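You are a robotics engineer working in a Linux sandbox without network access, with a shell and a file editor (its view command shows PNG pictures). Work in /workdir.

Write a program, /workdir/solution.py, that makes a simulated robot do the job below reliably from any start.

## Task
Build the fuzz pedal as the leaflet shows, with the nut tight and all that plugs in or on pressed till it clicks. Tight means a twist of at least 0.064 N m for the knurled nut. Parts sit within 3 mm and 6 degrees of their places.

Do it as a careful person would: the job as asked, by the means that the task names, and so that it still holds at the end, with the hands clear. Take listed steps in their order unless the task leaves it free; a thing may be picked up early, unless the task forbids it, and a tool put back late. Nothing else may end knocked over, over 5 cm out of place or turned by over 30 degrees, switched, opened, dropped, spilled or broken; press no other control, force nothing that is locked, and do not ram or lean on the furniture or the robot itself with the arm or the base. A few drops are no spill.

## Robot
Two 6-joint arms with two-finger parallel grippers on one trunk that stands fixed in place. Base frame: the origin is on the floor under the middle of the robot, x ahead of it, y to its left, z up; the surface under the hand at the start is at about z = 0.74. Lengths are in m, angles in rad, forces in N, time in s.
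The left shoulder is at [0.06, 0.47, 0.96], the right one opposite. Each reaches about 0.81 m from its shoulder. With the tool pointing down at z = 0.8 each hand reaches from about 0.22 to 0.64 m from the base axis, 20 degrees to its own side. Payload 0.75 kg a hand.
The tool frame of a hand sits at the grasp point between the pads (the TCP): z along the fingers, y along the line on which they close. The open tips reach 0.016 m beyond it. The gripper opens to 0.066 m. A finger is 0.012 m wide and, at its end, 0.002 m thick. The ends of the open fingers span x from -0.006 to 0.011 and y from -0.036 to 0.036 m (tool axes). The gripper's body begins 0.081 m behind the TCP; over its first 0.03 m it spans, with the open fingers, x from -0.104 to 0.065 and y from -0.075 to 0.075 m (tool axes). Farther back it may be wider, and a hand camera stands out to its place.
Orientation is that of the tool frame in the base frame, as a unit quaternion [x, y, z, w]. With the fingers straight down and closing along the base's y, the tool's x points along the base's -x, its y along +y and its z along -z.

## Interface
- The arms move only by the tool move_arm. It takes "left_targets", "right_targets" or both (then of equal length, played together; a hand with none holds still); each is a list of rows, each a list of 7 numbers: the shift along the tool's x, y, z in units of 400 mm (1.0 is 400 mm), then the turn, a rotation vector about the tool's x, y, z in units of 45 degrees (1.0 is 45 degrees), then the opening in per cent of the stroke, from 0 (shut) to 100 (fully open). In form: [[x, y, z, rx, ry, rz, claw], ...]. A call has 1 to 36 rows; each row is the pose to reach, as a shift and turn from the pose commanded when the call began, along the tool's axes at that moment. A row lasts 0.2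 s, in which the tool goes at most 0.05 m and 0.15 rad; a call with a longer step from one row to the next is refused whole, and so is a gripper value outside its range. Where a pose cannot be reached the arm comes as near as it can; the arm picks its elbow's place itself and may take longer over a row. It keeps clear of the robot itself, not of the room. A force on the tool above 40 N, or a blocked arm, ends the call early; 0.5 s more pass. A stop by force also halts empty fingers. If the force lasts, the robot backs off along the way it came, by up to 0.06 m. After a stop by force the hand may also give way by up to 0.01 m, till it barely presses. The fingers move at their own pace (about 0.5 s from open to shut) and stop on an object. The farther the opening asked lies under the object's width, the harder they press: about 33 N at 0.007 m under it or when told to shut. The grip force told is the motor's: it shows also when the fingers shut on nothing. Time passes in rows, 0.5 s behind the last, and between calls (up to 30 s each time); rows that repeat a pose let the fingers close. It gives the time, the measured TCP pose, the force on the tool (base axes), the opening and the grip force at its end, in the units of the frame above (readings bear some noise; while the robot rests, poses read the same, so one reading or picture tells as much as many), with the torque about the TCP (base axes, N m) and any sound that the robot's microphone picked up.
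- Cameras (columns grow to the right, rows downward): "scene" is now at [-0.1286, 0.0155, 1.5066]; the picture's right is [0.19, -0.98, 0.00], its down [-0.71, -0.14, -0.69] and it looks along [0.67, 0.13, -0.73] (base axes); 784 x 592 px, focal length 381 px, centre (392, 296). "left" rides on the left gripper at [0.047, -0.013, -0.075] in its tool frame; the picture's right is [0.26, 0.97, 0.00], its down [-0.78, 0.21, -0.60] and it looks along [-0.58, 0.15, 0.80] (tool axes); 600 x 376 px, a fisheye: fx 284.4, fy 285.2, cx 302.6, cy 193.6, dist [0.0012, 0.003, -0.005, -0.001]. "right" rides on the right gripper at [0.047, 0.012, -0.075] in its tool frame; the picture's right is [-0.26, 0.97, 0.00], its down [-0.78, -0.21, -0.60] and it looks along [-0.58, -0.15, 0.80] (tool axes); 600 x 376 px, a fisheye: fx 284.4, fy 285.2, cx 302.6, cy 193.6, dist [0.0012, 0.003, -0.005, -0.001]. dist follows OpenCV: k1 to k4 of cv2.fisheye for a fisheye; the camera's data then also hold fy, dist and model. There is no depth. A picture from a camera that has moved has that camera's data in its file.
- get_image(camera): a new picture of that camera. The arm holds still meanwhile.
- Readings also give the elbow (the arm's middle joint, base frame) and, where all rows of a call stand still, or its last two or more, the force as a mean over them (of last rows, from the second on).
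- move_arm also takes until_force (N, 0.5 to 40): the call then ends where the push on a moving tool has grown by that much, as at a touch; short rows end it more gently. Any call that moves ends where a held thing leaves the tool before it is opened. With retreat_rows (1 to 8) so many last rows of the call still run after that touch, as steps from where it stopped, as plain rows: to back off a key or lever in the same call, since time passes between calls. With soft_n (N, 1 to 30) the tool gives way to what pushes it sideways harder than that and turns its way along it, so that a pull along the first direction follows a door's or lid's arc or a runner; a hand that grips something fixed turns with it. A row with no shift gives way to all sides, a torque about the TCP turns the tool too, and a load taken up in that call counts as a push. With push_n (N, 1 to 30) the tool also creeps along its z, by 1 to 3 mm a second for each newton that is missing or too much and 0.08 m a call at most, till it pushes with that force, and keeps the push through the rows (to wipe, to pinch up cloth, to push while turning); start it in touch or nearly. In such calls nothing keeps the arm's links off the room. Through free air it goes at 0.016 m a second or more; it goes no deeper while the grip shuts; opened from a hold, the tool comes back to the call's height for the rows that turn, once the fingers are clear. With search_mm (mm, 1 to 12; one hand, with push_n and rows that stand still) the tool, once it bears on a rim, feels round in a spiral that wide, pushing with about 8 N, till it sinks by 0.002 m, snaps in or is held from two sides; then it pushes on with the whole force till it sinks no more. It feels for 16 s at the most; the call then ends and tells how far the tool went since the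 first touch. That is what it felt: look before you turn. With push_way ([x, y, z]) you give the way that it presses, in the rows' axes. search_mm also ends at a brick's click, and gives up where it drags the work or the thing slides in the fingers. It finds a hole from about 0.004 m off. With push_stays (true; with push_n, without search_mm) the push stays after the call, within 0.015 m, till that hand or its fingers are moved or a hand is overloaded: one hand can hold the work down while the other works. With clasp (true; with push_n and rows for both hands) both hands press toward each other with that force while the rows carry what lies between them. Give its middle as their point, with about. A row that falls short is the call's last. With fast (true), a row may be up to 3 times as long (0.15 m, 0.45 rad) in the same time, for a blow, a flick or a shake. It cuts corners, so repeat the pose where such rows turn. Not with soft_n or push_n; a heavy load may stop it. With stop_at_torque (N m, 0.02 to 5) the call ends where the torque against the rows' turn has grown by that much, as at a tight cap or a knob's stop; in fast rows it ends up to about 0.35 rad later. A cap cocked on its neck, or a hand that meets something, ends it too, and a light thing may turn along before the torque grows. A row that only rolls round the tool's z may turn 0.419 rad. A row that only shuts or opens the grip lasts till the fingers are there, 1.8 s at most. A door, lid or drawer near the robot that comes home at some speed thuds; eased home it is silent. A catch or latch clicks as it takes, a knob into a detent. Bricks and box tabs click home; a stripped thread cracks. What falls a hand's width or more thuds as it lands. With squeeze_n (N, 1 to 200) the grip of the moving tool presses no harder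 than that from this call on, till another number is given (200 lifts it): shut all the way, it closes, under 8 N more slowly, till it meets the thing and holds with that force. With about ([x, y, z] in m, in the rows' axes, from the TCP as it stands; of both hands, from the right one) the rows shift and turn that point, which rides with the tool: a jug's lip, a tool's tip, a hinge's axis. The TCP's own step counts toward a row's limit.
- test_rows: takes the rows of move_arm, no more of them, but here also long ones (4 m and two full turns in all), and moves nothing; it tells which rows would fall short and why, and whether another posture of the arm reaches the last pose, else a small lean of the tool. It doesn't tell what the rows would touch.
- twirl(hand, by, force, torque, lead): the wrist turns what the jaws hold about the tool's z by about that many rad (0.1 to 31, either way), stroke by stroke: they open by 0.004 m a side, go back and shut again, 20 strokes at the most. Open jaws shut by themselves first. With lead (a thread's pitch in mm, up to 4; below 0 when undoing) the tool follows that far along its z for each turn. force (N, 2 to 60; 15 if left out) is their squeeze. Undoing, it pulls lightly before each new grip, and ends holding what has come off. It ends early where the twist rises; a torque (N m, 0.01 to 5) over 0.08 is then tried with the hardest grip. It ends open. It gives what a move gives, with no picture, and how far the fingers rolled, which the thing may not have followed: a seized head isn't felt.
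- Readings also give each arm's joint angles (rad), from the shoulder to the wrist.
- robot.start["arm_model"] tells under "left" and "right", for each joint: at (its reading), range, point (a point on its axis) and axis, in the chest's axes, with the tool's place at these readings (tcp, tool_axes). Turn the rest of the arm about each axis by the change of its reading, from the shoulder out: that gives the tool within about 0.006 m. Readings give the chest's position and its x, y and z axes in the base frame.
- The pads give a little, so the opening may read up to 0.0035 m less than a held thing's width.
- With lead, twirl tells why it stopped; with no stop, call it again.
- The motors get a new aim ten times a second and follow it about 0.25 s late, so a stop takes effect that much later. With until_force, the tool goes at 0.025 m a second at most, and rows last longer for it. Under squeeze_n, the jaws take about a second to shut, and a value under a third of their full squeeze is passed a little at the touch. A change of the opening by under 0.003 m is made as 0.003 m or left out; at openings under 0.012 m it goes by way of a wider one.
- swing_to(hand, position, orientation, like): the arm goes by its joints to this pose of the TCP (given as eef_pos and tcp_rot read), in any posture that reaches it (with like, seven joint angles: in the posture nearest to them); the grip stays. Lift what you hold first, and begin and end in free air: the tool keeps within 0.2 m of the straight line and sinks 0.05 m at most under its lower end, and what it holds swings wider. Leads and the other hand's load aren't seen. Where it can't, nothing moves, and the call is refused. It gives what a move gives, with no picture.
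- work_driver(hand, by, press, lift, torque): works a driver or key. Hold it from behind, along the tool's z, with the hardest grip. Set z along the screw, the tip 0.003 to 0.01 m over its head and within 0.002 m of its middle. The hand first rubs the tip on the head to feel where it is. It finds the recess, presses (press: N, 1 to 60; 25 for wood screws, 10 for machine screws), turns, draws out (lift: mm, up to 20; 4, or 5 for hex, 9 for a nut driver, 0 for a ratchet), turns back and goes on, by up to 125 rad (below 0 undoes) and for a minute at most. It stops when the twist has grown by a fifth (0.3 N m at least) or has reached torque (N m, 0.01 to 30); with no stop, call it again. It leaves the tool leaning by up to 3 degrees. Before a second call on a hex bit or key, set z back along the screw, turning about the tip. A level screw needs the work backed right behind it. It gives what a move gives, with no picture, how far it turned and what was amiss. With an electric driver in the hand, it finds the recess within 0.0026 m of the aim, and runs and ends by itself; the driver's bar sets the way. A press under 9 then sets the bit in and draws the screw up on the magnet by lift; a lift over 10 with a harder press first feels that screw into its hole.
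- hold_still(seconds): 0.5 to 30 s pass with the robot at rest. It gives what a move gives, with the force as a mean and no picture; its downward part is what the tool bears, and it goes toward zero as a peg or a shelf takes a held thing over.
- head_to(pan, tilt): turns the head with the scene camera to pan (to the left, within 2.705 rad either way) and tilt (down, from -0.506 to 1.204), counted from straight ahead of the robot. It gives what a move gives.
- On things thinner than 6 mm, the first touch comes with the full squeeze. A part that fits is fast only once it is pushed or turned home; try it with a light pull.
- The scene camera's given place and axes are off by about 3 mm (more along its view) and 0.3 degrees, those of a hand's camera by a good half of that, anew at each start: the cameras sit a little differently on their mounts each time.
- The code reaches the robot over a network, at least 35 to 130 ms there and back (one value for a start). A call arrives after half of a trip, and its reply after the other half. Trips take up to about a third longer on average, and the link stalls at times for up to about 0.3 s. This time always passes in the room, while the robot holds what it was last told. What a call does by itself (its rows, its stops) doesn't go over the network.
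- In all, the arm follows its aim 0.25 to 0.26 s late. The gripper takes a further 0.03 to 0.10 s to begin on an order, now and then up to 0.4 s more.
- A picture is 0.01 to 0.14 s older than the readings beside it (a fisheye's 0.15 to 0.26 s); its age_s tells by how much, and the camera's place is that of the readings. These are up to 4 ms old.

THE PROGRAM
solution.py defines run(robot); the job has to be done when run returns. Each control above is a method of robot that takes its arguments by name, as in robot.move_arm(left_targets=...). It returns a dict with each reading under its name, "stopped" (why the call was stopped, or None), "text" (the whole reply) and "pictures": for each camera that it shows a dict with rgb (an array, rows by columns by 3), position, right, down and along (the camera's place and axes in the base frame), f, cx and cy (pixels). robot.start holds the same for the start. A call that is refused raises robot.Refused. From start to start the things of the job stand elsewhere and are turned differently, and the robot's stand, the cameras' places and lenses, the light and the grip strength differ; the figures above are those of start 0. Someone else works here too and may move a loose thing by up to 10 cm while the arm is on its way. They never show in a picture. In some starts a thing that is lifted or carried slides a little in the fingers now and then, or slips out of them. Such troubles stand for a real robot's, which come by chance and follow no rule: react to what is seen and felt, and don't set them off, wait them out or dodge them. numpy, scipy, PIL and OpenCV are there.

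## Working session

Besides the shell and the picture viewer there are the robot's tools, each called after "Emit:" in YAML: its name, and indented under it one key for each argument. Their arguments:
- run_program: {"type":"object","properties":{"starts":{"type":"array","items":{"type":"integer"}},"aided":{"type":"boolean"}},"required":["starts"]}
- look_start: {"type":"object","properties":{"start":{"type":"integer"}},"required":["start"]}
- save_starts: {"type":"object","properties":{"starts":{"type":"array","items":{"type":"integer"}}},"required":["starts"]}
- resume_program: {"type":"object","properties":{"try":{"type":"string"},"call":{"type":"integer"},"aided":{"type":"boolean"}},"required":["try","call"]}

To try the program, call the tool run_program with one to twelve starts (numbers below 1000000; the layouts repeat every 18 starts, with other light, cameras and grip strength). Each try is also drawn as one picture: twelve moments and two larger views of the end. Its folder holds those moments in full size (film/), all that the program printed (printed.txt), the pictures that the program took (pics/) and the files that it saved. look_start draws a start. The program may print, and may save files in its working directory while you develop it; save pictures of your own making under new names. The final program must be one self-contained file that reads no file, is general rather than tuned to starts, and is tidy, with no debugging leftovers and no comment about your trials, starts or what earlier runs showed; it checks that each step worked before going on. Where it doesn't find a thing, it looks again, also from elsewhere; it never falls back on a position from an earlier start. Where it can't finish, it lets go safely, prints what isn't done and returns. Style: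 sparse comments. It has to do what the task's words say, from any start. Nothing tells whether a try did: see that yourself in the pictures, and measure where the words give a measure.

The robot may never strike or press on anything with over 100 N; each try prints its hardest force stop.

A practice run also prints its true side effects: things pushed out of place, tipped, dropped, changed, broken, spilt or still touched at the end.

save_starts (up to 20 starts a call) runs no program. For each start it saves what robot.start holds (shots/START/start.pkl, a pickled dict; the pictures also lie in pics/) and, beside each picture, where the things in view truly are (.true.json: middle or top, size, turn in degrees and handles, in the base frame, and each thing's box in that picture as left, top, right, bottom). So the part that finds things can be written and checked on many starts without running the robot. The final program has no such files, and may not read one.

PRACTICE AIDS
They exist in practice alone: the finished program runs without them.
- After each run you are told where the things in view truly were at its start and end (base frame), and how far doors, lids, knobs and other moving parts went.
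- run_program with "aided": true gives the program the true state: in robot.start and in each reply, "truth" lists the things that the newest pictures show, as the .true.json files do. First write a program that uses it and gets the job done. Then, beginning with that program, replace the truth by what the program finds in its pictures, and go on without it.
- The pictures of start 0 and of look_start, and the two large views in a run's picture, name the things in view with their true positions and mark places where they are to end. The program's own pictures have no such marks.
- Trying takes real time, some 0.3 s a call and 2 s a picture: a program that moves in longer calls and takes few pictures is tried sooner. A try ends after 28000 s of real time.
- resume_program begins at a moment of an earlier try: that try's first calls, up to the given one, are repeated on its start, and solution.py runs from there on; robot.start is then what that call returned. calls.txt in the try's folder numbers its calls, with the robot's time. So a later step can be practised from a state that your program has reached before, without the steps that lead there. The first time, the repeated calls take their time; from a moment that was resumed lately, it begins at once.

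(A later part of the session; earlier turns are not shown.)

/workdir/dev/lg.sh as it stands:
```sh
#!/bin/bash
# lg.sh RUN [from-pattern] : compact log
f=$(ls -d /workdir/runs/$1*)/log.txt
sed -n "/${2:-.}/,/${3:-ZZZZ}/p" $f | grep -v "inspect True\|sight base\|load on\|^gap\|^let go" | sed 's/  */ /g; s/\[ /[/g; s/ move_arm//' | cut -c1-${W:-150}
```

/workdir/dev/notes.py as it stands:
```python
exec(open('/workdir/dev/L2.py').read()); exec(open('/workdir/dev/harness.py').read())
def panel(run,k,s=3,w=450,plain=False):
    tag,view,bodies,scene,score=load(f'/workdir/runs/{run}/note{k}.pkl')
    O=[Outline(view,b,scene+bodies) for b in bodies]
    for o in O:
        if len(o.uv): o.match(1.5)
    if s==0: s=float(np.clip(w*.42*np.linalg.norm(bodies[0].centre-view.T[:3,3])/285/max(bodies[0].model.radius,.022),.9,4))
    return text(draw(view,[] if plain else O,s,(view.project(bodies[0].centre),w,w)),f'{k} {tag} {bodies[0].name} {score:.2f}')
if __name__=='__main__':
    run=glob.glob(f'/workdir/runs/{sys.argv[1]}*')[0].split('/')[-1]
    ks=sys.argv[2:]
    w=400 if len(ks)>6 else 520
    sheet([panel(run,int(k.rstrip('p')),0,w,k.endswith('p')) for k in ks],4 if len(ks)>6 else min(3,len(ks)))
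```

Emit:
run_program:
  starts: [36,37,38,39,40,41,42,43,44,45,46,47]

```text
start 36: the program ran to its end; ended at 687 s after 216 calls; force stops 0; side effects: none; picture: runs/054_start36/film.png
truly, at the start (base frame, m): pedal base middle [0.441, 0.007, 0.75], turned -79.0 degrees; pedal cover middle [0.431, -0.1, 0.755], turned -86.0 degrees; switch washer middle [0.564, -0.158, 0.754], turned -86.0 degrees; circuit board middle [0.467, 0.1, 0.756], turned -98.0 degrees; pedal battery middle [0.597, 0.282, 0.748], turned -66.0 degrees; transistor middle [0.325, 0.175, 0.745], turned 33.0 degrees; white jack socket middle [0.444, 0.162, 0.747], turned -116.0 degrees; black jack socket middle [0.609, 0.182, 0.747], turned -76.0 degrees; red potentiometer middle [0.49, 0.297, 0.748], turned 168.0 degrees; yellow potentiometer middle [0.601, 0.013, 0.748], turned -77.0 degrees; blue potentiometer middle [0.442, 0.202, 0.748], turned 172.0 degrees; foot switch middle [0.288, 0.092, 0.748], turned 58.0 degrees; knurled nut middle [0.436, -0.19, 0.744], turned -104.0 degrees; red knob middle [0.567, -0.034, 0.748], turned 116.0 degrees; yellow knob middle [0.386, -0.247, 0.748], turned 43.0 degrees; blue knob middle [0.378, -0.186, 0.748], turned 32.0 degrees
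truly, at the end (base frame, m): pedal base middle [0.413, 0.02, 0.75], turned -71.0 degrees; pedal cover middle [0.431, -0.1, 0.755], turned -86.0 degrees; switch washer middle [0.564, -0.158, 0.754], turned -86.0 degrees; circuit board middle [0.47, 0.015, 0.759], turned -91.0 degrees; pedal battery middle [0.597, 0.282, 0.748], turned -66.0 degrees; transistor middle [0.553, 0.138, 0.745], turned -74.0 degrees; white jack socket middle [0.444, 0.162, 0.747], turned -116.0 degrees; black jack socket middle [0.609, 0.182, 0.747], turned -76.0 degrees; red potentiometer middle [0.49, 0.297, 0.748], turned 168.0 degrees; yellow potentiometer middle [0.601, 0.013, 0.748], turned -77.0 degrees; blue potentiometer middle [0.442, 0.202, 0.748], turned 172.0 degrees; foot switch middle [0.288, 0.092, 0.748], turned 58.0 degrees; knurled nut middle [0.436, -0.19, 0.744], turned -104.0 degrees; red knob middle [0.567, -0.034, 0.748], turned 116.0 degrees; yellow knob middle [0.386, -0.247, 0.748], turned 43.0 degrees; blue knob middle [0.378, -0.186, 0.748], turned 32.0 degrees
fitted 0 unlatched 0 pops 0 tight False real 751

start 37: the program ran to its end; ended at 1184 s after 548 calls; force stops 0; side effects: none; picture: runs/054_start37/film.png
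truly, at the start (base frame, m): pedal base middle [0.369, -0.064, 0.75], turned -90.0 degrees; pedal cover middle [0.392, -0.198, 0.755], turned -90.0 degrees; switch washer middle [0.466, -0.275, 0.754], turned -110.0 degrees; circuit board middle [0.406, 0.058, 0.756], turned -73.0 degrees; pedal battery middle [0.333, 0.248, 0.748], turned -78.0 degrees; transistor middle [0.3, 0.181, 0.745], turned 29.0 degrees; transistor middle [0.249, -0.018, 0.745], turned -103.0 degrees; white jack socket middle [0.241, 0.078, 0.747], turned -86.0 degrees; black jack socket middle [0.499, -0.073, 0.747], turned 12.0 degrees; red potentiometer middle [0.431, 0.159, 0.748], turned 116.0 degrees; yellow potentiometer middle [0.572, 0.145, 0.748], turned 90.0 degrees; blue potentiometer middle [0.475, 0.24, 0.748], turned 72.0 degrees; foot switch middle [0.54, -0.125, 0.748], turned -112.0 degrees; knurled nut middle [0.529, 0.062, 0.744], turned 125.0 degrees; red knob middle [0.404, -0.264, 0.748], turned -80.0 degrees; yellow knob middle [0.557, -0.187, 0.748], turned 92.0 degrees
truly, at the end (base frame, m): pedal base middle [0.366, -0.066, 0.75], turned -87.0 degrees; pedal cover middle [0.392, -0.198, 0.755], turned -90.0 degrees; switch washer middle [0.466, -0.275, 0.754], turned -110.0 degrees; circuit board middle [0.382, -0.065, 0.757], turned -87.0 degrees; pedal battery middle [0.312, -0.069, 0.757], turned -87.0 degrees; transistor middle [0.345, -0.049, 0.763], turned -88.0 degrees; transistor middle [0.249, -0.018, 0.745], turned -103.0 degrees; white jack socket middle [0.241, 0.078, 0.747], turned -86.0 degrees; black jack socket middle [0.499, -0.073, 0.747], turned 12.0 degrees; red potentiometer middle [0.431, 0.159, 0.748], turned 116.0 degrees; yellow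 potentiometer middle [0.572, 0.145, 0.748], turned 90.0 degrees; blue potentiometer middle [0.475, 0.24, 0.748], turned 72.0 degrees; foot switch middle [0.54, -0.125, 0.748], turned -112.0 degrees; knurled nut middle [0.529, 0.062, 0.744], turned 125.0 degrees; red knob middle [0.404, -0.264, 0.748], turned -80.0 degrees; yellow knob middle [0.557, -0.187, 0.748], turned 92.0 degrees
fitted 2 unlatched 0 pops 0 tight False real 912

start 38: the program ran to its end; ended at 1626 s after 1055 calls; force stops 0; side effects: none; picture: runs/054_start38/film.png
truly, at the start (base frame, m): pedal base middle [0.41, 0.088, 0.75], turned -97.0 degrees; pedal cover middle [0.442, 0.002, 0.755], turned -90.0 degrees; switch washer middle [0.517, -0.076, 0.754], turned -85.0 degrees; circuit board middle [0.442, 0.218, 0.756], turned -90.0 degrees; pedal battery middle [0.295, 0.263, 0.748], turned 41.0 degrees; transistor middle [0.649, 0.382, 0.745], turned -173.0 degrees; transistor middle [0.481, 0.151, 0.745], turned 4.0 degrees; white jack socket middle [0.523, 0.165, 0.747], turned 28.0 degrees; black jack socket middle [0.562, 0.289, 0.747], turned 143.0 degrees; red potentiometer middle [0.53, 0.107, 0.748], turned 93.0 degrees; yellow potentiometer middle [0.333, 0.191, 0.748], turned -122.0 degrees; blue potentiometer middle [0.575, 0.236, 0.748], turned 140.0 degrees; foot switch middle [0.273, 0.123, 0.748], turned -126.0 degrees; knurled nut middle [0.572, 0.168, 0.744], turned 102.0 degrees; red knob middle [0.399, -0.09, 0.748], turned -148.0 degrees; yellow knob middle [0.584, -0.048, 0.748], turned 79.0 degrees
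truly, at the end (base frame, m): pedal base middle [0.323, -0.053, 0.75], turned -166.0 degrees; pedal cover middle [0.324, -0.053, 0.76], turned -166.0 degrees; red potentiometer middle [0.349, -0.103, 0.773], turned 13.0 degrees; yellow potentiometer middle [0.323, -0.109, 0.773], turned -77.0 degrees; blue potentiometer middle [0.33, -0.083, 0.773], turned 13.0 degrees; red knob middle [0.349, -0.103, 0.785], turned -167.0 degrees; yellow knob middle [0.323, -0.109, 0.785], turned -167.0 degrees; blue knob middle [0.33, -0.083, 0.785], turned -168.0 degrees; switch topper middle [0.318, -0.032, 0.797], turned -53.0 degrees; diffuser board middle [0.454, -0.54, 0.762], turned -90.0 degrees; blown valve middle [0.517, 0.571, 0.786], turned -90.0 degrees; scrap tray middle [0.377, 0.592, 0.755], turned -90.0 degrees; red block middle [0.337, -0.385, 0.783], turned -86.0 degrees; teal block middle [0.409, -0.385, 0.77], turned -94.0 degrees; new valve middle [0.517, 0.625, 0.786], turned -90.0 degrees; thumb nut middle [0.424, 0.752, 0.906], turned -90.0 degrees
fitted 17 unlatched 0 pops 4 tight True real 1176

start 39: the program ran to its end; ended at 568 s after 258 calls; force stops 0; side effects: none; picture: runs/054_start39/film.png
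truly, at the start (base frame, m): pedal base middle [0.354, -0.371, 0.75], turned -85.0 degrees; pedal cover middle [0.442, -0.117, 0.755], turned 133.0 degrees; switch washer middle [0.566, -0.172, 0.754], turned -71.0 degrees; circuit board middle [0.505, 0.053, 0.756], turned -94.0 degrees; pedal battery middle [0.392, 0.145, 0.748], turned 130.0 degrees; transistor middle [0.587, 0.006, 0.745], turned 156.0 degrees; transistor middle [0.34, -0.127, 0.745], turned 99.0 degrees; white jack socket middle [0.363, 0.044, 0.747], turned 169.0 degrees; black jack socket middle [0.385, 0.232, 0.747], turned 30.0 degrees; red potentiometer middle [0.468, 0.168, 0.748], turned -31.0 degrees; yellow potentiometer middle [0.292, 0.158, 0.748], turned -163.0 degrees; blue potentiometer middle [0.292, -0.12, 0.748], turned -71.0 degrees; foot switch middle [0.53, 0.183, 0.748], turned 77.0 degrees; knurled nut middle [0.532, -0.354, 0.744], turned 118.0 degrees; red knob middle [0.464, -0.351, 0.748], turned -158.0 degrees; yellow knob middle [0.53, -0.259, 0.748], turned -102.0 degrees
truly, at the end (base frame, m): pedal base middle [0.309, 0.059, 0.75], turned -180.0 degrees; pedal cover middle [0.442, -0.117, 0.755], turned 133.0 degrees; switch washer middle [0.566, -0.172, 0.754], turned -71.0 degrees; circuit board middle [0.317, 0.04, 0.761], turned -178.0 degrees; pedal battery middle [0.309, 0.113, 0.757], turned -180.0 degrees; transistor middle [0.34, -0.127, 0.745], turned 99.0 degrees; white jack socket middle [0.363, 0.044, 0.747], turned 169.0 degrees; black jack socket middle [0.385, 0.232, 0.747], turned 30.0 degrees; red potentiometer middle [0.468, 0.168, 0.748], turned -31.0 degrees; yellow potentiometer middle [0.292, 0.158, 0.748], turned -163.0 degrees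; blue potentiometer middle [0.292, -0.12, 0.748], turned -71.0 degrees; foot switch middle [0.53, 0.183, 0.748], turned 77.0 degrees; knurled nut middle [0.532, -0.354, 0.744], turned 118.0 degrees; red knob middle [0.464, -0.351, 0.748], turned -158.0 degrees; yellow knob middle [0.53, -0.259, 0.748], turned -102.0 degrees; blue knob middle [0.296, -0.034, 0.748], turned -179.0 degrees
fitted 1 unlatched 0 pops 0 tight False real 498

start 40: the program ran to its end; ended at 1511 s after 955 calls; force stops 0; side effects: none; picture: runs/054_start40/film.png
truly, at the start (base frame, m): pedal base middle [0.444, -0.066, 0.75], turned -94.0 degrees; pedal cover middle [0.417, -0.171, 0.755], turned -89.0 degrees; switch washer middle [0.54, -0.268, 0.754], turned -100.0 degrees; circuit board middle [0.462, 0.056, 0.756], turned -85.0 degrees; pedal battery middle [0.605, -0.071, 0.748], turned 92.0 degrees; transistor middle [0.472, -0.006, 0.745], turned -82.0 degrees; transistor middle [0.592, 0.132, 0.745], turned -162.0 degrees; white jack socket middle [0.267, 0.071, 0.747], turned -168.0 degrees; black jack socket middle [0.459, 0.243, 0.747], turned 159.0 degrees; red potentiometer middle [0.297, -0.09, 0.748], turned 66.0 degrees; yellow potentiometer middle [0.493, 0.128, 0.748], turned -91.0 degrees; blue potentiometer middle [0.352, 0.189, 0.748], turned 126.0 degrees; foot switch middle [0.599, -0.142, 0.748], turned 2.0 degrees; knurled nut middle [0.296, -0.203, 0.744], turned 69.0 degrees; red knob middle [0.385, -0.284, 0.748], turned -82.0 degrees; yellow knob middle [0.433, -0.271, 0.748], turned -145.0 degrees
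truly, at the end (base frame, m): pedal base middle [0.339, -0.014, 0.75], turned -151.0 degrees; pedal cover middle [0.339, -0.014, 0.76], turned -151.0 degrees; switch washer middle [0.329, 0.006, 0.776], turned -120.0 degrees; circuit board middle [0.347, -0.027, 0.757], turned -151.0 degrees; black jack socket middle [0.328, -0.027, 0.764], turned -151.0 degrees; red potentiometer middle [0.377, -0.055, 0.773], turned 119.0 degrees; yellow potentiometer middle [0.353, -0.068, 0.773], turned -151.0 degrees; blue potentiometer middle [0.354, -0.04, 0.773], turned -61.0 degrees; red knob middle [0.377, -0.055, 0.785], turned -153.0 degrees; yellow knob middle [0.353, -0.068, 0.785], turned -153.0 degrees; blue knob middle [0.354, -0.04, 0.785], turned -152.0 degrees; switch topper middle [0.329, 0.006, 0.797], turned 15.0 degrees; thumb nut middle [0.424, 0.552, 0.906], turned -90.0 degrees; guard cage middle [0.424, 0.62, 0.857], turned -90.0 degrees; valve shield middle [0.424, 0.62, 0.838], turned -90.0 degrees; black block middle [0.409, -0.513, 0.795], turned -90.0 degrees
fitted 17 unlatched 0 pops 4 tight True real 993

start 41: the program ran to its end; ended at 1445 s after 909 calls; force stops 0; side effects: none; picture: runs/054_start41/film.png
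truly, at the start (base frame, m): pedal base middle [0.379, 0.014, 0.75], turned -96.0 degrees; pedal cover middle [0.445, -0.077, 0.755], turned -91.0 degrees; switch washer middle [0.438, -0.179, 0.754], turned -89.0 degrees; circuit board middle [0.545, 0.091, 0.756], turned -67.0 degrees; pedal battery middle [0.426, 0.26, 0.748], turned 15.0 degrees; transistor middle [0.322, 0.18, 0.745], turned -62.0 degrees; transistor middle [0.599, 0.197, 0.745], turned -103.0 degrees; white jack socket middle [0.379, 0.161, 0.747], turned -46.0 degrees; black jack socket middle [0.539, 0.163, 0.747], turned -26.0 degrees; red potentiometer middle [0.346, -0.068, 0.748], turned -90.0 degrees; yellow potentiometer middle [0.269, 0.165, 0.748], turned -26.0 degrees; blue potentiometer middle [0.455, 0.367, 0.748], turned -1.0 degrees; foot switch middle [0.416, 0.153, 0.748], turned 92.0 degrees; knurled nut middle [0.574, -0.144, 0.744], turned -28.0 degrees; red knob middle [0.548, 0.02, 0.748], turned -177.0 degrees; yellow knob middle [0.381, -0.144, 0.748], turned 34.0 degrees
truly, at the end (base frame, m): pedal base middle [0.322, 0.056, 0.75], turned -166.0 degrees; pedal cover middle [0.323, 0.056, 0.76], turned -166.0 degrees; switch washer middle [0.317, 0.078, 0.776], turned -173.0 degrees; knurled nut middle [0.317, 0.078, 0.782], turned 7.0 degrees; red knob middle [0.348, 0.007, 0.785], turned -167.0 degrees; yellow knob middle [0.322, 0.001, 0.785], turned -166.0 degrees; blue knob middle [0.329, 0.027, 0.785], turned -164.0 degrees; switch topper middle [0.317, 0.078, 0.797], turned 176.0 degrees; thumb nut middle [0.424, 0.652, 0.906], turned -90.0 degrees; red block middle [0.337, -0.485, 0.783], turned -86.0 degrees; teal block middle [0.409, -0.485, 0.77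], turned -94.0 degrees; black block middle [0.409, -0.413, 0.795], turned -90.0 degrees; scrap tray middle [0.377, 0.492, 0.755], turned -90.0 degrees; new valve middle [0.517, 0.525, 0.786], turned -90.0 degrees; blown valve middle [0.517, 0.471, 0.786], turned -90.0 degrees; red block middle [0.481, -0.413, 0.783], turned -92.0 degrees
fitted 17 unlatched 0 pops 4 tight True real 965

start 42: the program ran to its end; ended at 1695 s after 1056 calls; force stops 0; side effects: none; picture: runs/054_start42/film.png
truly, at the start (base frame, m): pedal base middle [0.636, -0.188, 0.75], turned -180.0 degrees; pedal cover middle [0.579, -0.025, 0.755], turned -84.0 degrees; switch washer middle [0.554, -0.27, 0.754], turned -65.0 degrees; circuit board middle [0.529, 0.101, 0.756], turned -93.0 degrees; pedal battery middle [0.44, -0.08, 0.748], turned -71.0 degrees; transistor middle [0.44, 0.075, 0.745], turned -123.0 degrees; transistor middle [0.384, 0.252, 0.745], turned 56.0 degrees; white jack socket middle [0.437, 0.025, 0.747], turned 33.0 degrees; black jack socket middle [0.35, 0.032, 0.747], turned 53.0 degrees; red potentiometer middle [0.64, 0.053, 0.748], turned -13.0 degrees; yellow potentiometer middle [0.315, 0.199, 0.748], turned 81.0 degrees; blue potentiometer middle [0.35, 0.137, 0.748], turned 101.0 degrees; foot switch middle [0.575, 0.234, 0.748], turned -30.0 degrees; knurled nut middle [0.59, -0.327, 0.744], turned -137.0 degrees; red knob middle [0.373, -0.267, 0.748], turned -121.0 degrees; yellow knob middle [0.391, -0.214, 0.748], turned -141.0 degrees
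truly, at the end (base frame, m): pedal base middle [0.369, 0.11, 0.75], turned -152.0 degrees; pedal cover middle [0.369, 0.11, 0.76], turned -152.0 degrees; switch washer middle [0.358, 0.129, 0.776], turned 25.0 degrees; knurled nut middle [0.358, 0.129, 0.782], turned 46.0 degrees; red knob middle [0.406, 0.068, 0.785], turned -151.0 degrees; yellow knob middle [0.382, 0.056, 0.785], turned -152.0 degrees; blue knob middle [0.383, 0.083, 0.785], turned -152.0 degrees; switch topper middle [0.358, 0.129, 0.797], turned 142.0 degrees; thumb nut middle [0.474, 0.602, 0.906], turned -90.0 degrees; red block middle [0.387, -0.535, 0.783], turned -86.0 degrees; black block middle [0.459, -0.463, 0.795], turned -90.0 degrees; guard cage middle [0.474, 0.67, 0.857], turned -90.0 degrees; teal block middle [0.459, -0.535, 0.77], turned -94.0 degrees; yellow block middle [0.387, -0.463, 0.758], turned -89.0 degrees; valve shield middle [0.474, 0.67, 0.838], turned -90.0 degrees; scrap tray middle [0.427, 0.442, 0.755], turned -90.0 degrees
fitted 17 unlatched 0 pops 6 tight True real 1110

start 43: the program ran to its end; ended at 1760 s after 1035 calls; force stops 0; side effects: none; picture: runs/054_start43/film.png
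truly, at the start (base frame, m): pedal base middle [0.527, -0.155, 0.75], turned 91.0 degrees; pedal cover middle [0.357, -0.318, 0.755], turned -174.0 degrees; switch washer middle [0.602, -0.27, 0.754], turned -125.0 degrees; circuit board middle [0.478, -0.051, 0.756], turned -60.0 degrees; pedal battery middle [0.557, 0.059, 0.748], turned -82.0 degrees; transistor middle [0.616, -0.014, 0.745], turned 66.0 degrees; transistor middle [0.305, 0.074, 0.745], turned 136.0 degrees; white jack socket middle [0.381, -0.15, 0.747], turned -171.0 degrees; black jack socket middle [0.379, 0.108, 0.747], turned 40.0 degrees; red potentiometer middle [0.582, -0.072, 0.748], turned 47.0 degrees; yellow potentiometer middle [0.376, -0.023, 0.748], turned -106.0 degrees; blue potentiometer middle [0.686, 0.151, 0.748], turned -22.0 degrees; foot switch middle [0.535, 0.134, 0.748], turned -146.0 degrees; knurled nut middle [0.463, -0.336, 0.744], turned -46.0 degrees; red knob middle [0.427, -0.285, 0.748], turned 125.0 degrees; yellow knob middle [0.434, -0.382, 0.748], turned -13.0 degrees
truly, at the end (base frame, m): pedal base middle [0.388, 0.052, 0.75], turned -62.0 degrees; pedal cover middle [0.388, 0.052, 0.76], turned -62.0 degrees; switch washer middle [0.369, 0.042, 0.776], turned -95.0 degrees; knurled nut middle [0.369, 0.042, 0.782], turned 80.0 degrees; red knob middle [0.43, 0.089, 0.785], turned -61.0 degrees; yellow knob middle [0.442, 0.066, 0.785], turned -62.0 degrees; blue knob middle [0.415, 0.066, 0.785], turned -61.0 degrees; switch topper middle [0.369, 0.042, 0.797], turned -86.0 degrees; thumb nut middle [0.474, 0.502, 0.906], turned -90.0 degrees; guard cage middle [0.474, 0.57, 0.857], turned -90.0 degrees; valve shield middle [0.474, 0.57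, 0.838], turned -90.0 degrees; black block middle [0.459, -0.563, 0.795], turned -90.0 degrees; yellow block middle [0.387, -0.563, 0.758], turned -89.0 degrees; red block middle [0.387, -0.635, 0.783], turned -86.0 degrees; valve amplifier middle [0.512, 0.57, 0.826], turned -90.0 degrees; teal block middle [0.459, -0.635, 0.77], turned -94.0 degrees
fitted 17 unlatched 0 pops 4 tight True real 1285

start 44: the program ran to its end; ended at 2522 s after 1708 calls; force stops 0; side effects: none; picture: runs/054_start44/film.png
truly, at the start (base frame, m): pedal base middle [0.429, -0.166, 0.75], turned 93.0 degrees; pedal cover middle [0.458, -0.442, 0.755], turned 81.0 degrees; switch washer middle [0.525, -0.248, 0.754], turned -68.0 degrees; circuit board middle [0.391, -0.085, 0.756], turned -92.0 degrees; pedal battery middle [0.294, 0.145, 0.748], turned 37.0 degrees; transistor middle [0.487, 0.118, 0.745], turned -162.0 degrees; transistor middle [0.373, 0.033, 0.745], turned 119.0 degrees; white jack socket middle [0.421, 0.156, 0.747], turned 137.0 degrees; black jack socket middle [0.253, 0.056, 0.747], turned -95.0 degrees; red potentiometer middle [0.376, 0.123, 0.748], turned 81.0 degrees; yellow potentiometer middle [0.479, -0.009, 0.748], turned 22.0 degrees; blue potentiometer middle [0.544, -0.132, 0.748], turned -128.0 degrees; foot switch middle [0.431, 0.045, 0.748], turned 96.0 degrees; knurled nut middle [0.369, -0.36, 0.744], turned 112.0 degrees; red knob middle [0.392, -0.312, 0.748], turned 56.0 degrees; yellow knob middle [0.606, -0.41, 0.748], turned 111.0 degrees
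truly, at the end (base frame, m): pedal base middle [0.303, 0.022, 0.75], turned -13.0 degrees; pedal cover middle [0.303, 0.022, 0.76], turned -13.0 degrees; switch washer middle [0.522, -0.217, 0.741], turned -45.0 degrees; circuit board middle [0.306, 0.037, 0.757], turned -12.0 degrees; pedal battery middle [0.291, -0.031, 0.757], turned -14.0 degrees; transistor middle [0.28, 0.005, 0.763], turned -13.0 degrees; transistor middle [0.316, -0.003, 0.763], turned 79.0 degrees; white jack socket middle [0.289, 0.032, 0.764], turned -13.0 degrees; black jack socket middle [0.32, 0.025, 0.764], turned -13.0 degrees; red potentiometer middle [0.301, 0.078, 0.773], turned -102.0 degrees; yellow potentiometer middle [0.328, 0.072, 0.773], turned -102.0 degrees; blue potentiometer middle [0.309, 0.052, 0.773], turned -103.0 degrees; foot switch middle [0.299, 0.001, 0.778], turned 168.0 degrees; knurled nut middle [0.369, -0.36, 0.744], turned 112.0 degrees; red knob middle [0.392, -0.312, 0.748], turned 56.0 degrees; yellow knob middle [0.606, -0.41, 0.748], turned 111.0 degrees
fitted 11 unlatched 1 pops 2 tight False real 1673

start 45: the program ran to its end; ended at 1511 s after 913 calls; force stops 0; side effects: none; picture: runs/054_start45/film.png
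truly, at the start (base frame, m): pedal base middle [0.439, -0.051, 0.75], turned -20.0 degrees; pedal cover middle [0.312, -0.186, 0.755], turned 13.0 degrees; switch washer middle [0.531, -0.216, 0.754], turned -108.0 degrees; circuit board middle [0.473, 0.121, 0.756], turned -108.0 degrees; pedal battery middle [0.513, 0.208, 0.748], turned -96.0 degrees; transistor middle [0.325, 0.168, 0.745], turned -15.0 degrees; transistor middle [0.323, 0.057, 0.745], turned -142.0 degrees; white jack socket middle [0.297, 0.269, 0.747], turned 59.0 degrees; black jack socket middle [0.478, 0.282, 0.747], turned 77.0 degrees; red potentiometer middle [0.58, -0.113, 0.748], turned 82.0 degrees; yellow potentiometer middle [0.391, 0.202, 0.748], turned 154.0 degrees; blue potentiometer middle [0.443, 0.357, 0.748], turned -85.0 degrees; foot switch middle [0.567, 0.066, 0.748], turned -128.0 degrees; knurled nut middle [0.522, -0.05, 0.744], turned 97.0 degrees; red knob middle [0.399, -0.173, 0.748], turned 110.0 degrees; yellow knob middle [0.394, -0.243, 0.748], turned -1.0 degrees
truly, at the end (base frame, m): pedal base middle [0.37, -0.056, 0.75], turned 75.0 degrees; pedal cover middle [0.37, -0.056, 0.76], turned 75.0 degrees; switch washer middle [0.392, -0.062, 0.776], turned 102.0 degrees; pedal battery middle [0.423, -0.07, 0.757], turned 76.0 degrees; foot switch middle [0.392, -0.062, 0.777], turned 74.0 degrees; knurled nut middle [0.392, -0.062, 0.782], turned -156.0 degrees; red knob middle [0.315, -0.056, 0.785], turned 73.0 degrees; yellow knob middle [0.322, -0.03, 0.785], turned 76.0 degrees; blue knob middle [0.341, -0.049, 0.785], turned 73.0 degrees; switch topper middle [0.392, -0.062, 0.797], turned 34.0 degrees; thumb nut middle [0.424, 0.652, 0.906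], turned -90.0 degrees; red block middle [0.337, -0.485, 0.783], turned -86.0 degrees; teal block middle [0.409, -0.485, 0.77], turned -94.0 degrees; black block middle [0.409, -0.413, 0.795], turned -90.0 degrees; scrap tray middle [0.377, 0.492, 0.755], turned -90.0 degrees; new valve middle [0.517, 0.525, 0.786], turned -90.0 degrees
fitted 17 unlatched 0 pops 3 tight True real 955

start 46: the program ran to its end; ended at 1642 s after 1002 calls; force stops 0; side effects: none; picture: runs/054_start46/film.png
truly, at the start (base frame, m): pedal base middle [0.392, -0.04, 0.75], turned -90.0 degrees; pedal cover middle [0.351, -0.206, 0.755], turned -176.0 degrees; switch washer middle [0.434, -0.156, 0.754], turned -111.0 degrees; circuit board middle [0.423, 0.036, 0.756], turned -86.0 degrees; pedal battery middle [0.427, 0.113, 0.748], turned 63.0 degrees; transistor middle [0.405, 0.175, 0.745], turned 64.0 degrees; transistor middle [0.306, 0.049, 0.745], turned -13.0 degrees; white jack socket middle [0.561, -0.074, 0.747], turned 174.0 degrees; black jack socket middle [0.531, 0.113, 0.747], turned 71.0 degrees; red potentiometer middle [0.27, 0.141, 0.748], turned 105.0 degrees; yellow potentiometer middle [0.504, -0.102, 0.748], turned -27.0 degrees; blue potentiometer middle [0.36, 0.183, 0.748], turned 95.0 degrees; foot switch middle [0.556, 0.259, 0.748], turned -46.0 degrees; knurled nut middle [0.58, -0.234, 0.744], turned 133.0 degrees; red knob middle [0.277, -0.063, 0.748], turned -2.0 degrees; yellow knob middle [0.507, -0.17, 0.748], turned -77.0 degrees
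truly, at the end (base frame, m): pedal base middle [0.323, -0.049, 0.75], turned -166.0 degrees; pedal cover middle [0.322, -0.049, 0.76], turned -166.0 degrees; switch washer middle [0.317, -0.028, 0.776], turned -111.0 degrees; circuit board middle [0.326, -0.064, 0.757], turned -166.0 degrees; transistor middle [0.335, -0.023, 0.763], turned 106.0 degrees; red potentiometer middle [0.349, -0.098, 0.773], turned 103.0 degrees; yellow potentiometer middle [0.322, -0.105, 0.773], turned 105.0 degrees; blue potentiometer middle [0.33, -0.078, 0.773], turned -166.0 degrees; foot switch middle [0.317, -0.028, 0.777], turned -78.0 degrees; red knob middle [0.349, -0.098, 0.785], turned -168.0 degrees; yellow knob middle [0.322, -0.105, 0.785], turned -167.0 degrees; blue knob middle [0.33, -0.078, 0.785], turned -167.0 degrees; switch topper middle [0.317, -0.028, 0.797], turned -102.0 degrees; thumb nut middle [0.374, 0.602, 0.906], turned -90.0 degrees; black block middle [0.359, -0.463, 0.795], turned -90.0 degrees; guard cage middle [0.374, 0.67, 0.857], turned -90.0 degrees
fitted 17 unlatched 0 pops 5 tight True real 1104

start 47: the program ran to its end; ended at 2200 s after 1317 calls; force stops 0; side effects: none; picture: runs/054_start47/film.png
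truly, at the start (base frame, m): pedal base middle [0.444, 0.069, 0.75], turned 65.0 degrees; pedal cover middle [0.49, -0.043, 0.755], turned -92.0 degrees; switch washer middle [0.654, -0.074, 0.754], turned -96.0 degrees; circuit board middle [0.49, 0.185, 0.756], turned -94.0 degrees; pedal battery middle [0.359, -0.046, 0.748], turned -26.0 degrees; transistor middle [0.354, 0.279, 0.745], turned -67.0 degrees; transistor middle [0.536, 0.271, 0.745], turned -79.0 degrees; white jack socket middle [0.588, 0.248, 0.747], turned -34.0 degrees; black jack socket middle [0.648, 0.264, 0.747], turned -84.0 degrees; red potentiometer middle [0.603, 0.141, 0.748], turned 67.0 degrees; yellow potentiometer middle [0.569, 0.336, 0.748], turned 158.0 degrees; blue potentiometer middle [0.372, 0.232, 0.748], turned -127.0 degrees; foot switch middle [0.318, 0.184, 0.748], turned -169.0 degrees; knurled nut middle [0.645, 0.051, 0.744], turned -124.0 degrees; red knob middle [0.623, -0.235, 0.748], turned -59.0 degrees; yellow knob middle [0.596, -0.003, 0.748], turned -65.0 degrees
truly, at the end (base frame, m): pedal cover middle [0.391, 0.092, 0.76], turned 89.0 degrees; switch washer middle [0.413, 0.092, 0.776], turned -92.0 degrees; red potentiometer middle [0.337, 0.08, 0.773], turned -1.0 degrees; knurled nut middle [0.413, 0.092, 0.782], turned -180.0 degrees; red knob middle [0.337, 0.08, 0.785], turned 90.0 degrees; yellow knob middle [0.337, 0.107, 0.785], turned 89.0 degrees; blue knob middle [0.361, 0.093, 0.785], turned 90.0 degrees; switch topper middle [0.413, 0.092, 0.797], turned 118.0 degrees; red block middle [0.387, -0.435, 0.783], turned -86.0 degrees; scrap tray middle [0.427, 0.542, 0.755], turned -90.0 degrees; teal block middle [0.459, -0.435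, 0.77], turned -94.0 degrees; thumb nut middle [0.474, 0.702, 0.906], turned -90.0 degrees; diffuser board middle [0.504, -0.59, 0.762], turned -90.0 degrees; black block middle [0.459, -0.363, 0.795], turned -90.0 degrees; blown valve middle [0.567, 0.521, 0.786], turned -90.0 degrees; new valve middle [0.567, 0.575, 0.786], turned -90.0 degrees
fitted 17 unlatched 0 pops 5 tight True real 1441
```

```bash
cd /workdir; python3 dev/sm.py 054 | cut -c1-900
```

```text
054_start36 pre:T [stopped in row 8 (left hand): held thing left ] ?T [base is not in fingers] ?T [base is not in fingers] ?T [base is not in fingers] ?T [base is not in fingers] ?T [base is not in fingers] ?T [base is not in fingers] ?T [base is not in fingers] ?T [base is not in fingers] ?T [base is not in fingers] ?T [base is not in fingers] ?T [base is not in fingers]  [Not done: placing the base keeps failing. Still to fit: battery, board]
054_start37 board:T [board sits badly in fingers] pTEEs | tr1:TpTEESEESEEEE!!!!!!!!T [transistor 1 is not in fingers] ? [no hand can take transistor 1] ? [Not done: the transistor 1 cannot be found. Still to fit: transistor 1]
054_start38 pre:?Tp | board:TEEs | tr1:TpTEs | tr2:TpTpTEEs | bjack:TEEs | bpot:TpTEs | ypot:TpTEs | rpot:TpTEs | switch:TpTpTEs | cover:TEEEESEE | washer:TE | nut:TEPsPsPsP!s! 6.0 0.13,0.12,0.09,0.19,0.16 | cap:TpTEs | bknob:TEEs | yknob:TpTEEfs | rknob:@-8
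054_start39 pre:Tp | battery:TES [battery sits badly in fingers] pTEEs | board:TS [stopped in row 17 (left hand): held thing left]  [Not done: the board cannot be found. Still to fit: board, transistor 1]
054_start40 pre:Tp | battery:TpT [battery is not in fingers] ?TEs | board:TEEfs | tr1:TpTEs | tr2:TpTEs | bpot:TpTpTEs | ypot:TpTEs | rpot:[red pot needs another grasp] TpTEs | switch:TpTpTEs | cover:TEEE | washer:TE | nut:TEPsPsPsP!s! 5.99 0.01,0.12,0.16,0.18,0.16 | cap:TEEs | rknob:TEEs
054_start41 pre:Tp | battery:[battery is not where it was] ?TEs | board:T [board sits badly in fingers] pTEEs | tr1:TpTEs | tr2:TpTpTEs | bpot:TpTpTEs | ypot:TpTEs | rpot:TpTEs | switch:TpTEs | cover:TE | washer:TE | nut:TEPsPsPs! 6.0 0.11,0.16,0.2,0.2,0.14 | cap:TEPss | bknob:@7 | rknob:TpTEEs
054_start42 pre:TpTp | battery:TpTEs | board:TEEs | tr1:[transistor 1 is not where it was] ?TpT [transistor 1 sits badly in fingers] pTEsPs! | tr2:TpTpTEs | wjack:T [white jack sits badly in fingers] pTEs | bpot:TpTEs | ypot:TpTpTEs | rpot:TpTpTEs | switch:TpTpTEs | cover:TpTE | washer:TE | nut:TpTEPsPsPsPs! 5.99 0.15,0.13,0.13,0.16,0.17 | cap:TpTEs | bknob:TEEfs | yknob:TEEs | rknob:TpTEEPfss
054_start43 pre:Tp | battery:TpTEs | tr1:TpTpTEs | tr2:Tp [transistor 2 is not where it was] ?TpTpTEs | wjack:TpTEs | bpot:TpTpTEs | ypot:TpTEs | rpot:TpTpTEs | switch:TpTEEs | cover:TE | washer:TEE | nut:TEPsPsP!s! 5.99 0.11,0.11,0.14,0.14,0.2 | cap:TEEPfss | bknob:T [blue knob is not in fingers] ?TpTEs | yknob:TpTEs | rknob:TpTEs
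054_start44 pre:Tp | battery:[battery is not where it was] ?TEs | tr1:TpTEsP!s! | tr2:TpTEEEs! | bjack:TpTEs | bpot:TpTEs | ypot:TpTpTEs | rpot:TpTEs | switch:TpTEs | cover:TE | washer:TEPEEEEEEE [washer does not go in] pTEEEEEEEE [washer does not go in] pTEEEEEEEE [washer does not go in] pTEEEEEEEE [washer does not go in] pTEEEEEEEE [washer does not go in] p [washer is not where it was] ?TEEEEEEEE [washer does not go in] pTEEEEEEEE [washer does not go in] pTEEEEEEEE [washer does not go in] pTEEEEEEEE [washer does not go in] pTEEEEEEEE [washer does not go in] pTEEEEEEEE [washer does not go in]  [Not done: fitting the washer keeps failing. Still to fit: washer, nut,] p
054_start45 pre:Tp | battery:TpTEs | tr1:TpTEs | tr2:TpTEs | bpot:TpTEs | ypot:TpTEs | rpot:TpTpTEs | switch:TpTpTEs | cover:TE | washer:TE | nut:TEPsPsP!s! 5.99 0.13,0.15,0.19,0.15,0.23 | cap:TEEs | bknob:[blue knob is not where it was] ?TEs | yknob:@6
054_start46 pre:T [stopped in row 8 (right hand): held thing left] ?Tp | battery:[battery is not where it was] ?TEs | board:TEEfs | tr1:TpTpTEs | tr2:TpTpTEsP!s! | wjack:TpTEs | bpot:TpTpTEs | ypot:TpTpTEs | rpot:TpTpTEs | switch:TpTpTEs | cover:TE | washer:TE | nut:TE(chk 0.23)PsPsPsP!s! 6.0 0.15,0.14,0.19,0.19 | cap:TEEs | yknob:TEEfs@8@3 | rknob:T [move_arm was refused (row 2 steps farther than a r] pTpTEs@-5
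054_start47 pre:?T [stopped in row 5 (left hand): held thing left ] ?Tp | battery:TEEs | board:TEEEs | tr1:TpTEs | tr2:TpTEs | bjack:TpTEs | bpot:TpTEs | ypot:TpTpTEs | rpot:TpTpTEs | switch:TpTpTEs | cover:TpTEEEEEE | washer:TE | nut:TpTEPsPsPsP!s! 6.0 0.09,0.18,0.11,0.18,0.19 | cap:TpTEs | bknob:TEEEEEEEEP [blue knob does not go in] p [blue knob is not where it was] ?TEEss | yknob:TpTEs | rknob:TEEfs
```

```bash
cd /workdir && dev/lg.sh 054_start36 | cut -c1-130 | head -90
```

```text
{'cover': 0.7, 'board': 0.51, 'base': 0.65, 'cap': 0.69, 'red knob': 0.71, 'red pot': 0.7, 'blue pot': 0.72, 'blue knob': 0.71, 'y
== checkpoint 59 survey t=103.2 real=318
 note 0 locate base score 0.82 d [-0.67 -1.41 1.46] [-0.35 -0.01 -0.04]
straddle [0.76 -1.88 0.05]
take left base miss [0.13 -0.82 0.13] tilt 21
 [68] stopped in row 8 (left hand): the held thing left the tool; the commanded pose is now the measured one
Trouble with placing the base: stopped in row 8 (left hand): the held thing left the tool; the commanded pose is now the measured 
 note 2 search base score 0.48 d [18.05 -3.75 10.44] [0. 0. 0.]
 note 3 search base score 0.51 d [18.05 -3.74 10.4 ] [0. 0. 0.]
 note 4 locate base score 0.71 d [-0.19 -1.41 0.2 ] [-0.2 0.06 0.13]
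straddle [-0.83 0.98 -11.16]
take left base miss [-0.83 0.98 -11.16] tilt 14
Trouble with placing the base: the base is not in the fingers
 note 5 search base score 0.43 d [-0.01 1.56 10.32] [0. 0. 0.]
 note 6 search base score 0.40 d [-0.01 1.49 10.31] [0. 0. 0.]
 note 7 search base score 0.43 d [-0.04 1.53 10.22] [0. 0. 0.]
 note 8 search base score 0.45 d [-0.02 1.51 10.23] [0. 0. 0.]
 note 9 search base score 0.42 d [-0.03 0.5 10.13] [0. 0. 0.]
 note 10 locate base score 0.71 d [0.18 -0.29 0.48] [0.38 0.03 0.01]
straddle [-2.66 1.72 -11.59]
take left base miss [-2.66 1.72 -11.59] tilt 14
Trouble with placing the base: the base is not in the fingers
 note 11 search base score 0.42 d [-0.26 1.36 10.54] [0. 0. 0.]
 note 12 search base score 0.41 d [-0.22 1.08 10.37] [0. 0. 0.]
 note 13 search base score 0.42 d [0.49 -0.1 10.17] [0. 0. 0.]
 note 14 search base score 0.43 d [0.48 -0.09 10.16] [0. 0. 0.]
 note 15 search base score 0.42 d [-0.24 1.13 10.41] [0. 0. 0.]
 note 16 locate base score 0.71 d [0.62 -1.22 0.27] [0.16 -0.08 0.09]
straddle [-1.87 2.29 -11.5 ]
take left base miss [-1.87 2.29 -11.5 ] tilt 14
Trouble with placing the base: the base is not in the fingers
 note 17 search base score 0.44 d [-0.59 1.21 10.25] [0. 0. 0.]
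 note 18 search base score 0.42 d [-0.58 1.13 10.23] [0. 0. 0.]
 note 19 search base score 0.45 d [-0.58 1.22 10.21] [0. 0. 0.]
 note 20 locate base score 0.71 d [0.58 -1.48 0.62] [0.16 -0.19 -0.04]
straddle [-2.35 3.79 -7.62]
take left base miss [-2.35 3.79 -7.62] tilt 14
Trouble with placing the base: the base is not in the fingers
 note 21 search base score 0.45 d [-0.59 1.6 10.29] [0. 0. 0.]
 note 22 search base score 0.42 d [-0.59 1.55 10.26] [0. 0. 0.]
 note 23 search base score 0.45 d [-0.61 1.6 10.18] [0. 0. 0.]
 note 24 locate base score 0.69 d [0.6 -1.62 0.37] [0.04 -0.24 -0.06]
straddle [-2.43 3. -8.29]
take left base miss [-2.43 3. -8.29] tilt 14
Trouble with placing the base: the base is not in the fingers
 note 25 search base score 0.46 d [-0.48 1.56 10.28] [0. 0. 0.]
 note 26 search base score 0.42 d [-0.47 1.45 10.23] [0. 0. 0.]
 note 27 search base score 0.45 d [-0.51 1.53 10.18] [0. 0. 0.]
 note 28 locate base score 0.71 d [0.46 -1.31 0.42] [-0.02 -0.17 0.07]
straddle [-0.32 3.06 -7.87]
take left base miss [-0.32 3.06 -7.87] tilt 14
Trouble with placing the base: the base is not in the fingers
 note 29 search base score 0.45 d [-0.3 1.48 10.25] [0. 0. 0.]
 note 30 search base score 0.41 d [-0.31 1.43 10.2 ] [0. 0. 0.]
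 note 31 search base score 0.45 d [-0.33 1.46 10.11] [0. 0. 0.]
 note 32 locate base score 0.70 d [0.54 -1.15 0.37] [0.1 -0.27 -0.08]
straddle [-0.7 3.21 -8.13]
take left base miss [-0.7 3.21 -8.13] tilt 14
Trouble with placing the base: the base is not in the fingers
 note 33 search base score 0.43 d [-0.52 1.51 10.38] [0. 0. 0.]
 note 34 search base score 0.40 d [-0.53 1.46 10.31] [0. 0. 0.]
 note 35 search base score 0.44 d [-0.55 1.51 10.23] [0. 0. 0.]
 note 36 search base score 0.44 d [-0.52 1.49 10.29] [0. 0. 0.]
 note 37 search base score 0.41 d [-0.53 1.48 10.39] [0. 0. 0.]
 note 38 locate base score 0.70 d [0.34 -1.39 0.25] [0.08 -0.08 -0.12]
straddle [-1.08 3.06 -7.86]
take left base miss [-1.08 3.06 -7.86] tilt 14
Trouble with placing the base: the base is not in the fingers
 note 39 search base score 0.45 d [-0.14 1.36 10.18] [0. 0. 0.]
 note 40 search base score 0.41 d [-0.14 1.26 10.18] [0. 0. 0.]
 note 41 search base score 0.45 d [-0.15 1.33 10.1 ] [0. 0. 0.]
 note 42 locate base score 0.70 d [0.18 -1.37 0.44] [0.05 -0.13 -0.07]
straddle [-2.78 2.23 -10.91]
take left base miss [-2.78 2.23 -10.91] tilt 14
Trouble with placing the base: the base is not in the fingers
 note 43 search base score 0.42 d [-0.26 1.42 10.4 ] [0. 0. 0.]
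 note 44 search base score 0.42 d [-0.27 1.34 10.33] [0. 0. 0.]
 note 45 search base score 0.45 d [-0.27 1.41 10.27] [0. 0. 0.]
 note 46 locate base score 0.72 d [0.57 -1.49 0.08] [0.15 -0.13 -0.03]
straddle [-3.13 1.21 -11.1 ]
take left base miss [-3.13 1.21 -11.1 ] tilt 14
Trouble with placing the base: the base is not in the fingers
 note 47 search base score 0.42 d [-0.58 1.52 10.16] [0. 0. 0.]
 note 48 search base score 0.44 d [0.93 0.1 10.12] [0. 0. 0.]
 note 49 search base score 0.45 d [0.93 0.1 10.09] [0. 0. 0.]
 note 50 locate base score 0.73 d [-0.77 -0.59 0.27] [-0.07 0.02 0.09]
straddle [-2.27 0.45 -11.01]
take left base miss [-2.27 0.45 -11.01] tilt 14
Trouble with placing the base: the base is not in the fingers
Not done: placing the base keeps failing. Still to fit: battery, board, transistor 1, transistor 2, black jack, white jack, blue p
```

```bash
cd /workdir && python3 dev/notes.py 054_start36 0 1 2p 4 ; cat dev/full.py; sed -n 60,72p runs/054_start36/calls.txt | cut -c1-200
```

```text
exec(open('/workdir/dev/L2.py').read()); exec(open('/workdir/dev/harness.py').read())
run=glob.glob(f'/workdir/runs/{sys.argv[1]}*')[0]; ims=[]
for k in sys.argv[2:]:
    tag,view,bodies,scene,score=load(f'{run}/note{k.rstrip("p")}.pkl')
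    O=[] if k.endswith('p') else [Outline(view,b,scene+bodies) for b in bodies]
    for o in O:
        if len(o.uv): o.match(1.5)
    ims.append(text(draw(view,O,2 if len(sys.argv)==3 else 1.15),f'{k} {tag} {bodies[0].name} {score:.2f}'))
sheet(ims,min(2,len(ims)))
60 139.0 s move_arm
61 144.0 s move_arm
62 144.2 s get_image
63 145.5 s move_arm
64 146.8 s move_arm
65 148.7 s move_arm
66 149.9 s move_arm
67 150.0 s get_image
68 152.8 s move_arm
69 153.8 s move_arm
70 154.7 s swing_to
71 159.6 s move_arm
72 159.7 s get_image
```

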